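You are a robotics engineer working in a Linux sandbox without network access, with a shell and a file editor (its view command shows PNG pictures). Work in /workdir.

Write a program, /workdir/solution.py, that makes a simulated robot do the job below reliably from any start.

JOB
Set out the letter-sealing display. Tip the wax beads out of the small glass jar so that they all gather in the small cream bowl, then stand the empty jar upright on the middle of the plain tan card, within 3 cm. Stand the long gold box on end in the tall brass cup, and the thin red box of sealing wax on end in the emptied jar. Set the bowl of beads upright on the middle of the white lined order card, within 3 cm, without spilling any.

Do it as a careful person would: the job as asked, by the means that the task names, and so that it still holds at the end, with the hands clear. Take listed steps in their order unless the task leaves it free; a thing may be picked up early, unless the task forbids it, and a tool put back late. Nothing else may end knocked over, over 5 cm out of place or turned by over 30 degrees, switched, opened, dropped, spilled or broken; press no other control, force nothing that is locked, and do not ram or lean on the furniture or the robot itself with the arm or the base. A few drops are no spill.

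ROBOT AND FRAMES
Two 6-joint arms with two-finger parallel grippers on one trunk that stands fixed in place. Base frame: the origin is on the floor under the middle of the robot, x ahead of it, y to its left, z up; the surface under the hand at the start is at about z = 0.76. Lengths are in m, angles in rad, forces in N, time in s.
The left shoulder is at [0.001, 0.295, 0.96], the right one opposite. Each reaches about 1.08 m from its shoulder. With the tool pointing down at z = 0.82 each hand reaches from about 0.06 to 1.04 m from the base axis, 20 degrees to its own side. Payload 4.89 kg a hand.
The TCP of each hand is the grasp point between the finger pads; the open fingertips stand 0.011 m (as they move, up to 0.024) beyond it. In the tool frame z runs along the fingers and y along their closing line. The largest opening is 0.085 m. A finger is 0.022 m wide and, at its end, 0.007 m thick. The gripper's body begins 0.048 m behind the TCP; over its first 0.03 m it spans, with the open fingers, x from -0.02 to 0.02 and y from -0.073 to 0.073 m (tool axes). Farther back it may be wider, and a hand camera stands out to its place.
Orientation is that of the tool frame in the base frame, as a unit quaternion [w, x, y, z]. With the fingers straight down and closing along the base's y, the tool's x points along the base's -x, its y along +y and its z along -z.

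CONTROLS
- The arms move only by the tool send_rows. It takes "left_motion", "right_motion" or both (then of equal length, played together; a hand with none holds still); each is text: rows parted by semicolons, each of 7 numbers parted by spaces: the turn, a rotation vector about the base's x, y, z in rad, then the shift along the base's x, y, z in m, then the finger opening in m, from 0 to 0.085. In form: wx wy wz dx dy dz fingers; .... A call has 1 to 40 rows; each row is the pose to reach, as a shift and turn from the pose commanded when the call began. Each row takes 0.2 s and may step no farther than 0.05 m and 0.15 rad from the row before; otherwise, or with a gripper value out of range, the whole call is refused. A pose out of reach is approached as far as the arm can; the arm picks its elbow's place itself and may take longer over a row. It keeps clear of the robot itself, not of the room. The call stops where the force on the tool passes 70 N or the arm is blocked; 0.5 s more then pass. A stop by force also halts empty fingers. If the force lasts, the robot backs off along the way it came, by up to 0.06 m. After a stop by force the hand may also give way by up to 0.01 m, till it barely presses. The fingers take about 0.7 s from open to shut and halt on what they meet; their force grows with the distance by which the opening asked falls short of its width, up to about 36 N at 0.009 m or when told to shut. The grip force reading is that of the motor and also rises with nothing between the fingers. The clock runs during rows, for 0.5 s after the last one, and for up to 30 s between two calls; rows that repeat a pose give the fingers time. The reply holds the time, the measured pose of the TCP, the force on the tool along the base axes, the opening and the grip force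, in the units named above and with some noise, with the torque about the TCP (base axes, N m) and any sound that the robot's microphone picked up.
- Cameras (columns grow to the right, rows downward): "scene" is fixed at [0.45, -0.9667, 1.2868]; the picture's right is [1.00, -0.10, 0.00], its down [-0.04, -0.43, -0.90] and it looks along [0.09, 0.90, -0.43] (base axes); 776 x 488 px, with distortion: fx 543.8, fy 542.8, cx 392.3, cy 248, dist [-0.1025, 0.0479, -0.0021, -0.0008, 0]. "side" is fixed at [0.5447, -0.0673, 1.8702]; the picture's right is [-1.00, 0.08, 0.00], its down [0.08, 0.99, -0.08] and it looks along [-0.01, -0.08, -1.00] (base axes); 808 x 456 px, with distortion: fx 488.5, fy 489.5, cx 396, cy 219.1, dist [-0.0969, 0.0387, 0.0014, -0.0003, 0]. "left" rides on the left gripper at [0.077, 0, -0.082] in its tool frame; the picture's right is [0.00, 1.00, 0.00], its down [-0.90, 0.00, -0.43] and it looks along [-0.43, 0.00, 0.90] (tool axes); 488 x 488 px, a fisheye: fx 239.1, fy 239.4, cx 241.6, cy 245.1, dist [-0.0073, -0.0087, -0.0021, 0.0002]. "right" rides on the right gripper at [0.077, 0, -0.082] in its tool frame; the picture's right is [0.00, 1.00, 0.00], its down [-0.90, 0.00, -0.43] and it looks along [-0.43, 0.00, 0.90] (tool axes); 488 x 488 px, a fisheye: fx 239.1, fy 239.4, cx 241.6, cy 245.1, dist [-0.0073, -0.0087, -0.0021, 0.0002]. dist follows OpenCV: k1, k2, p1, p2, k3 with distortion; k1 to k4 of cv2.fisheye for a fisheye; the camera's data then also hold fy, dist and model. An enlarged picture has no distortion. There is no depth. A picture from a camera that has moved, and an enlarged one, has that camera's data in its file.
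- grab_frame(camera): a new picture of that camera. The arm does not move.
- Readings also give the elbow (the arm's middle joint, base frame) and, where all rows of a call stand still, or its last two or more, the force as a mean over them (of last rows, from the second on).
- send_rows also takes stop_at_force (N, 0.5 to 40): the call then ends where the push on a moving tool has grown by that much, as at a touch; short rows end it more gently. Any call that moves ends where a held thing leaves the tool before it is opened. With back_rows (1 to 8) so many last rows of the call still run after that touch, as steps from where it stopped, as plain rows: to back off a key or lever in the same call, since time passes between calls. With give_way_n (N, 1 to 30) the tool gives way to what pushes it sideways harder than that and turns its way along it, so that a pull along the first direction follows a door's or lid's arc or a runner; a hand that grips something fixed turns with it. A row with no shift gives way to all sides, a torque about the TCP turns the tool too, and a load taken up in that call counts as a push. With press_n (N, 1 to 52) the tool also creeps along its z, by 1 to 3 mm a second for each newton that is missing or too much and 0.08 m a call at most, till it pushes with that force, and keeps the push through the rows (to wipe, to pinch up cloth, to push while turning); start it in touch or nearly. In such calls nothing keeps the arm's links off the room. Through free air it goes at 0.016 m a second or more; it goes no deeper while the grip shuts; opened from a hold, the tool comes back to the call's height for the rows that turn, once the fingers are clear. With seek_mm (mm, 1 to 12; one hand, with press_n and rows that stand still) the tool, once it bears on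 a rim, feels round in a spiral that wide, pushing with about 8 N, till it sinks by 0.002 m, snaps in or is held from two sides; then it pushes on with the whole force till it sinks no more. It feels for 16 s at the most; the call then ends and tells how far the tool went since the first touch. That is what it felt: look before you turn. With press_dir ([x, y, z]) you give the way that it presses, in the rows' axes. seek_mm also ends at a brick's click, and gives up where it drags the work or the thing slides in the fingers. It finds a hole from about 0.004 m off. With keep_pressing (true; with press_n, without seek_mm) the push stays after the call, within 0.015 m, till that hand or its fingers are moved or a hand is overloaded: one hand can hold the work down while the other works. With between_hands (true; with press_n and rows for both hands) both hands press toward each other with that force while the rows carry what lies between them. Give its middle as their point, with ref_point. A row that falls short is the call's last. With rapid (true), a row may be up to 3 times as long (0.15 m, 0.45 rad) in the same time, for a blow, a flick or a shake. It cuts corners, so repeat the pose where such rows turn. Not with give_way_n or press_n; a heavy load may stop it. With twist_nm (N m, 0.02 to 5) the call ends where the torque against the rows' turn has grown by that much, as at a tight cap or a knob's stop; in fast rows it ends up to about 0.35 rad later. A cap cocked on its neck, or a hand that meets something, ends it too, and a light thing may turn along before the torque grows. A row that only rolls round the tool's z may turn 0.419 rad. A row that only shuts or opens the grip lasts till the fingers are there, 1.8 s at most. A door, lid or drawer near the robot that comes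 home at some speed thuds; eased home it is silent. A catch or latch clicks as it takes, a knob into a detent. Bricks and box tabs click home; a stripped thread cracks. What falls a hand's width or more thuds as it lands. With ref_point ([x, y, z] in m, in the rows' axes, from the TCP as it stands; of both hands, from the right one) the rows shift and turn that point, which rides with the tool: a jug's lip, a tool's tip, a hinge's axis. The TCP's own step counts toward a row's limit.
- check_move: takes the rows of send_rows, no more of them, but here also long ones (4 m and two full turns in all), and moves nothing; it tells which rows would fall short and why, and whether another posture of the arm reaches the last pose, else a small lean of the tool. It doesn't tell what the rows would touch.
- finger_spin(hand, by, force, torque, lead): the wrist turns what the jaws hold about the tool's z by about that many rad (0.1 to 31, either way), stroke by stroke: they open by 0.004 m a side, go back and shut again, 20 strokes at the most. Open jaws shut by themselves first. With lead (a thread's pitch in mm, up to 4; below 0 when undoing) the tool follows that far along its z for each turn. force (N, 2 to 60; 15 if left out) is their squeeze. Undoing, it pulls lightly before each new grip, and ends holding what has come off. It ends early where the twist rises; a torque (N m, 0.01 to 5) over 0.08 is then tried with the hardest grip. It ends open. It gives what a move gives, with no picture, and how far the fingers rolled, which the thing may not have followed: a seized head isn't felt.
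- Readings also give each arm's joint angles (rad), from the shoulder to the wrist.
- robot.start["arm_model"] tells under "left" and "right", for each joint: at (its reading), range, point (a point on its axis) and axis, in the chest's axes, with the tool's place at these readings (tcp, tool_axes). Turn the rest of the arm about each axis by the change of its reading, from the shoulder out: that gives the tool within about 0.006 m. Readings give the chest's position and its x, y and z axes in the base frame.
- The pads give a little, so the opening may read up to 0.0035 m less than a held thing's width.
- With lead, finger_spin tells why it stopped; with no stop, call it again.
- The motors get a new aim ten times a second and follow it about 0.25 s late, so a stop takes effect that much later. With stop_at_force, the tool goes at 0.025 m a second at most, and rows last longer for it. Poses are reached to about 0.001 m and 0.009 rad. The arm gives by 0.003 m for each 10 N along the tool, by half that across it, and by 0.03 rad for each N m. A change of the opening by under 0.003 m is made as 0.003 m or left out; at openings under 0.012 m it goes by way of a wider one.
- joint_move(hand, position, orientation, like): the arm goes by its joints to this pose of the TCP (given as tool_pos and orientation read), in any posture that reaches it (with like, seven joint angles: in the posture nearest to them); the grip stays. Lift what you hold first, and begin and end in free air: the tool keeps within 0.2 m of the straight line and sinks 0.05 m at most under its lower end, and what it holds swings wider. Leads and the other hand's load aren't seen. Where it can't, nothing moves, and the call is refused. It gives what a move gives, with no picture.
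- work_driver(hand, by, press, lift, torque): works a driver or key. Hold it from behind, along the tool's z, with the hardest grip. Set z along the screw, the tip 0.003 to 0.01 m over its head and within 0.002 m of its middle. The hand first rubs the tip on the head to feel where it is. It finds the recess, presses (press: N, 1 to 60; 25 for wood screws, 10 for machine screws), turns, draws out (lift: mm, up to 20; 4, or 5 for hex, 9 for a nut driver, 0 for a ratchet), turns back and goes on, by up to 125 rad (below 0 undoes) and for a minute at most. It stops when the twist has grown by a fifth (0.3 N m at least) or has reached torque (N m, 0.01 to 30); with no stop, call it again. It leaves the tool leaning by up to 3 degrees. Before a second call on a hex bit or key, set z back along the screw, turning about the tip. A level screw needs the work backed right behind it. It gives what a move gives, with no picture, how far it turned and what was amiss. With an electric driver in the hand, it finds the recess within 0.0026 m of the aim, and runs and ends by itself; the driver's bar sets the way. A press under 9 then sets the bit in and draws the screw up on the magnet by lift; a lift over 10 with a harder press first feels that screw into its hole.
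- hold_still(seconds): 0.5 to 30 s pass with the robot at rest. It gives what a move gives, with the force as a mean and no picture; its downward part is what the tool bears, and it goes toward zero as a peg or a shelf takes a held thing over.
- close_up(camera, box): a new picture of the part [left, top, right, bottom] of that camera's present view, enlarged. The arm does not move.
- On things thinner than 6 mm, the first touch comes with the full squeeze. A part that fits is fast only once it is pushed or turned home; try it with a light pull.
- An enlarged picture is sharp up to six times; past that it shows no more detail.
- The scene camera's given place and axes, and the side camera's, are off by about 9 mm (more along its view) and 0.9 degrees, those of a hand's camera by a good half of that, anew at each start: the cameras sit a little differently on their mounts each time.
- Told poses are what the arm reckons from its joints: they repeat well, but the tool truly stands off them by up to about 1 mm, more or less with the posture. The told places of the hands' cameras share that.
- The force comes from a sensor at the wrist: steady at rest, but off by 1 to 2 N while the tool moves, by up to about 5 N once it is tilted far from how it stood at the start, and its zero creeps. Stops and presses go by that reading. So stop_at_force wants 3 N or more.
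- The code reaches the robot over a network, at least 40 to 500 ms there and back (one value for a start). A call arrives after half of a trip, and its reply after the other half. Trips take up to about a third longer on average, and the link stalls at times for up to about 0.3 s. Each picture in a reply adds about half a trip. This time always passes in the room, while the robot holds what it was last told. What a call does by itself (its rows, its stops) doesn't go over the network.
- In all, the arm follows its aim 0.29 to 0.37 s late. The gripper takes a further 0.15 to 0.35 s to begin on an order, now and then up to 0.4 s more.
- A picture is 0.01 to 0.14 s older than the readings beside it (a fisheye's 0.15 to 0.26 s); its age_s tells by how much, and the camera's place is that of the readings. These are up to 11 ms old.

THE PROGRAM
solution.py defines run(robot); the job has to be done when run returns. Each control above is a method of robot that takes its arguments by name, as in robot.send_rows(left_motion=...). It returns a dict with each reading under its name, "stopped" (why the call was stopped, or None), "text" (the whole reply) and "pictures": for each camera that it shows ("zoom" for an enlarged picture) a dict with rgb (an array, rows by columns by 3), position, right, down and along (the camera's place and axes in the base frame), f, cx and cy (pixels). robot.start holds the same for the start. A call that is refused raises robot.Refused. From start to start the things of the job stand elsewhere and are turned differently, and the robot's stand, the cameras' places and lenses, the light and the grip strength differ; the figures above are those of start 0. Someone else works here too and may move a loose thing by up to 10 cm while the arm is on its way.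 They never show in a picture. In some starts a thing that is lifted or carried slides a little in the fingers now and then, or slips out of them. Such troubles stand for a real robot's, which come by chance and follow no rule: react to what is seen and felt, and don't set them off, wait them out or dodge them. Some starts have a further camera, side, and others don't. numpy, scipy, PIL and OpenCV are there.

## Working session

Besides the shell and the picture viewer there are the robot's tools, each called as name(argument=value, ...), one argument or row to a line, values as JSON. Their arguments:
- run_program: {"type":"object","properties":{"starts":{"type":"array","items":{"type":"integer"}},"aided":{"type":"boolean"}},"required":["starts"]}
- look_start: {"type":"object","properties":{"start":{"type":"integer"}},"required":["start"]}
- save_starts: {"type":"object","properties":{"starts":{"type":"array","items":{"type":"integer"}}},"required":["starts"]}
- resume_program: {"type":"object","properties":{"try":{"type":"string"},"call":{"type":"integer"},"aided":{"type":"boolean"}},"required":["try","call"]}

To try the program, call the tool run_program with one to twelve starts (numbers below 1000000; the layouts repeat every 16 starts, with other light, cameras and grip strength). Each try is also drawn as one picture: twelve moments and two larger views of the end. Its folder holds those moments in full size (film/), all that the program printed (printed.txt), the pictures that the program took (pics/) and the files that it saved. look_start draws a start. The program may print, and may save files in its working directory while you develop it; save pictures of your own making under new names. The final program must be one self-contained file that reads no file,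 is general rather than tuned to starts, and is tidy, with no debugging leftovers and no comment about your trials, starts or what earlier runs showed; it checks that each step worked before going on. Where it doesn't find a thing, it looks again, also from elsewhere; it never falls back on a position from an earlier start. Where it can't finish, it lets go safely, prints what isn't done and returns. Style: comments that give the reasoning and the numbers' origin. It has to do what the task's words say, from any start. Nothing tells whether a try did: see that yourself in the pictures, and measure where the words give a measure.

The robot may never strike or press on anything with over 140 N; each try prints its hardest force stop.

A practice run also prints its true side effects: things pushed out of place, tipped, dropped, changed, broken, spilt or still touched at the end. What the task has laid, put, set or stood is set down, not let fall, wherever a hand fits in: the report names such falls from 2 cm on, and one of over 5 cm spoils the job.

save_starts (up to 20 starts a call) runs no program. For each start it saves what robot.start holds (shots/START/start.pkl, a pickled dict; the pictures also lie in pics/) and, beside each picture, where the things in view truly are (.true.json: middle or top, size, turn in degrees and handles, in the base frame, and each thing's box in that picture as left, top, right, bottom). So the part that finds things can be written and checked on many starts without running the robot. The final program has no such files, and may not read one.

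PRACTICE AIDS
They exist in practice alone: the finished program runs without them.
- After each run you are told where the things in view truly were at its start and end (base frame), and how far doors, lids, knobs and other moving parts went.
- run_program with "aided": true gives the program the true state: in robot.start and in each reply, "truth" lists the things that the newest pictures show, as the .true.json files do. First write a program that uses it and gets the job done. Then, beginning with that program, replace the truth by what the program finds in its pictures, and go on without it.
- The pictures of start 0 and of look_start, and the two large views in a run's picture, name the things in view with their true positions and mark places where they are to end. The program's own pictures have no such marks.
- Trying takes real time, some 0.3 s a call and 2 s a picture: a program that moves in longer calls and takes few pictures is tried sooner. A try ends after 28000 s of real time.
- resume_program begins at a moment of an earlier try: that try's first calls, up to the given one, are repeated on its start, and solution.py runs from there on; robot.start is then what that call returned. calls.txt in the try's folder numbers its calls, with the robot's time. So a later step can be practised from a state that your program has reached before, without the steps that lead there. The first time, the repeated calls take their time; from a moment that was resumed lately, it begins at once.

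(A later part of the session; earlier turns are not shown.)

View /workdir/v/b.png

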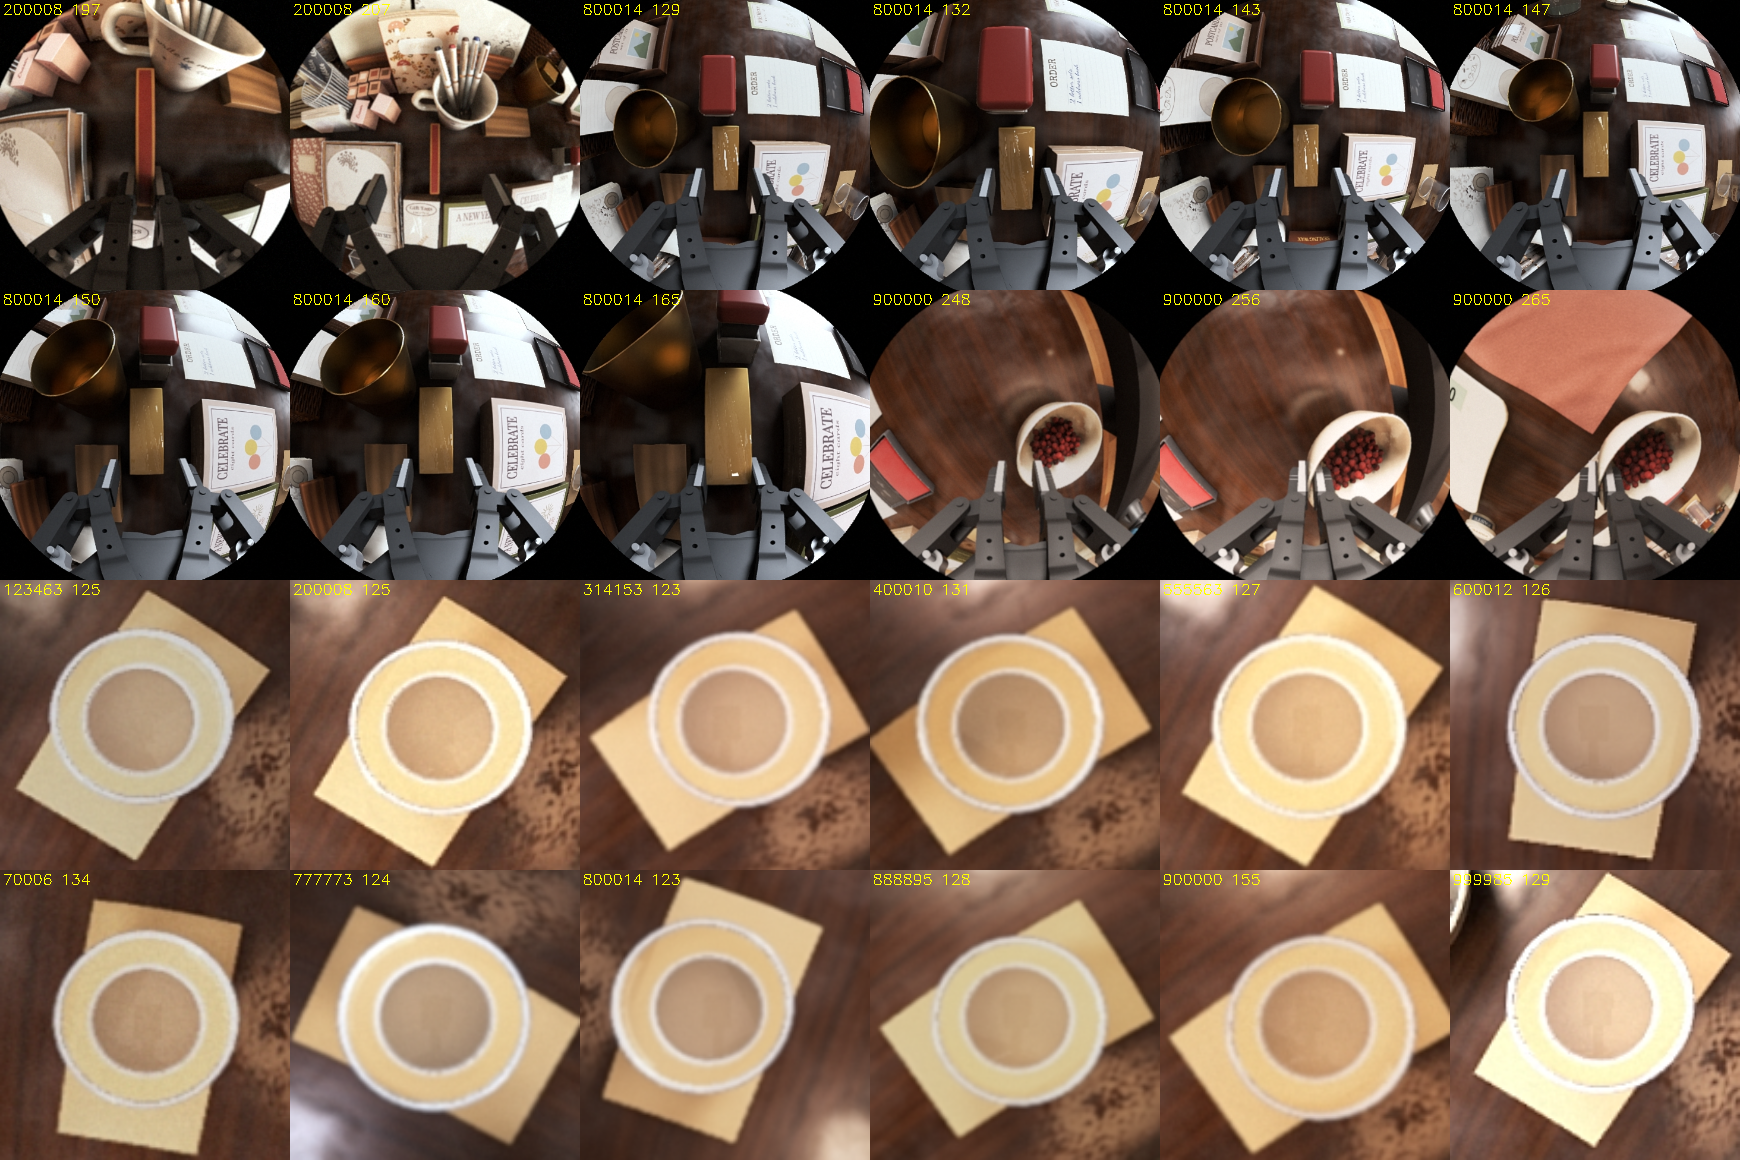

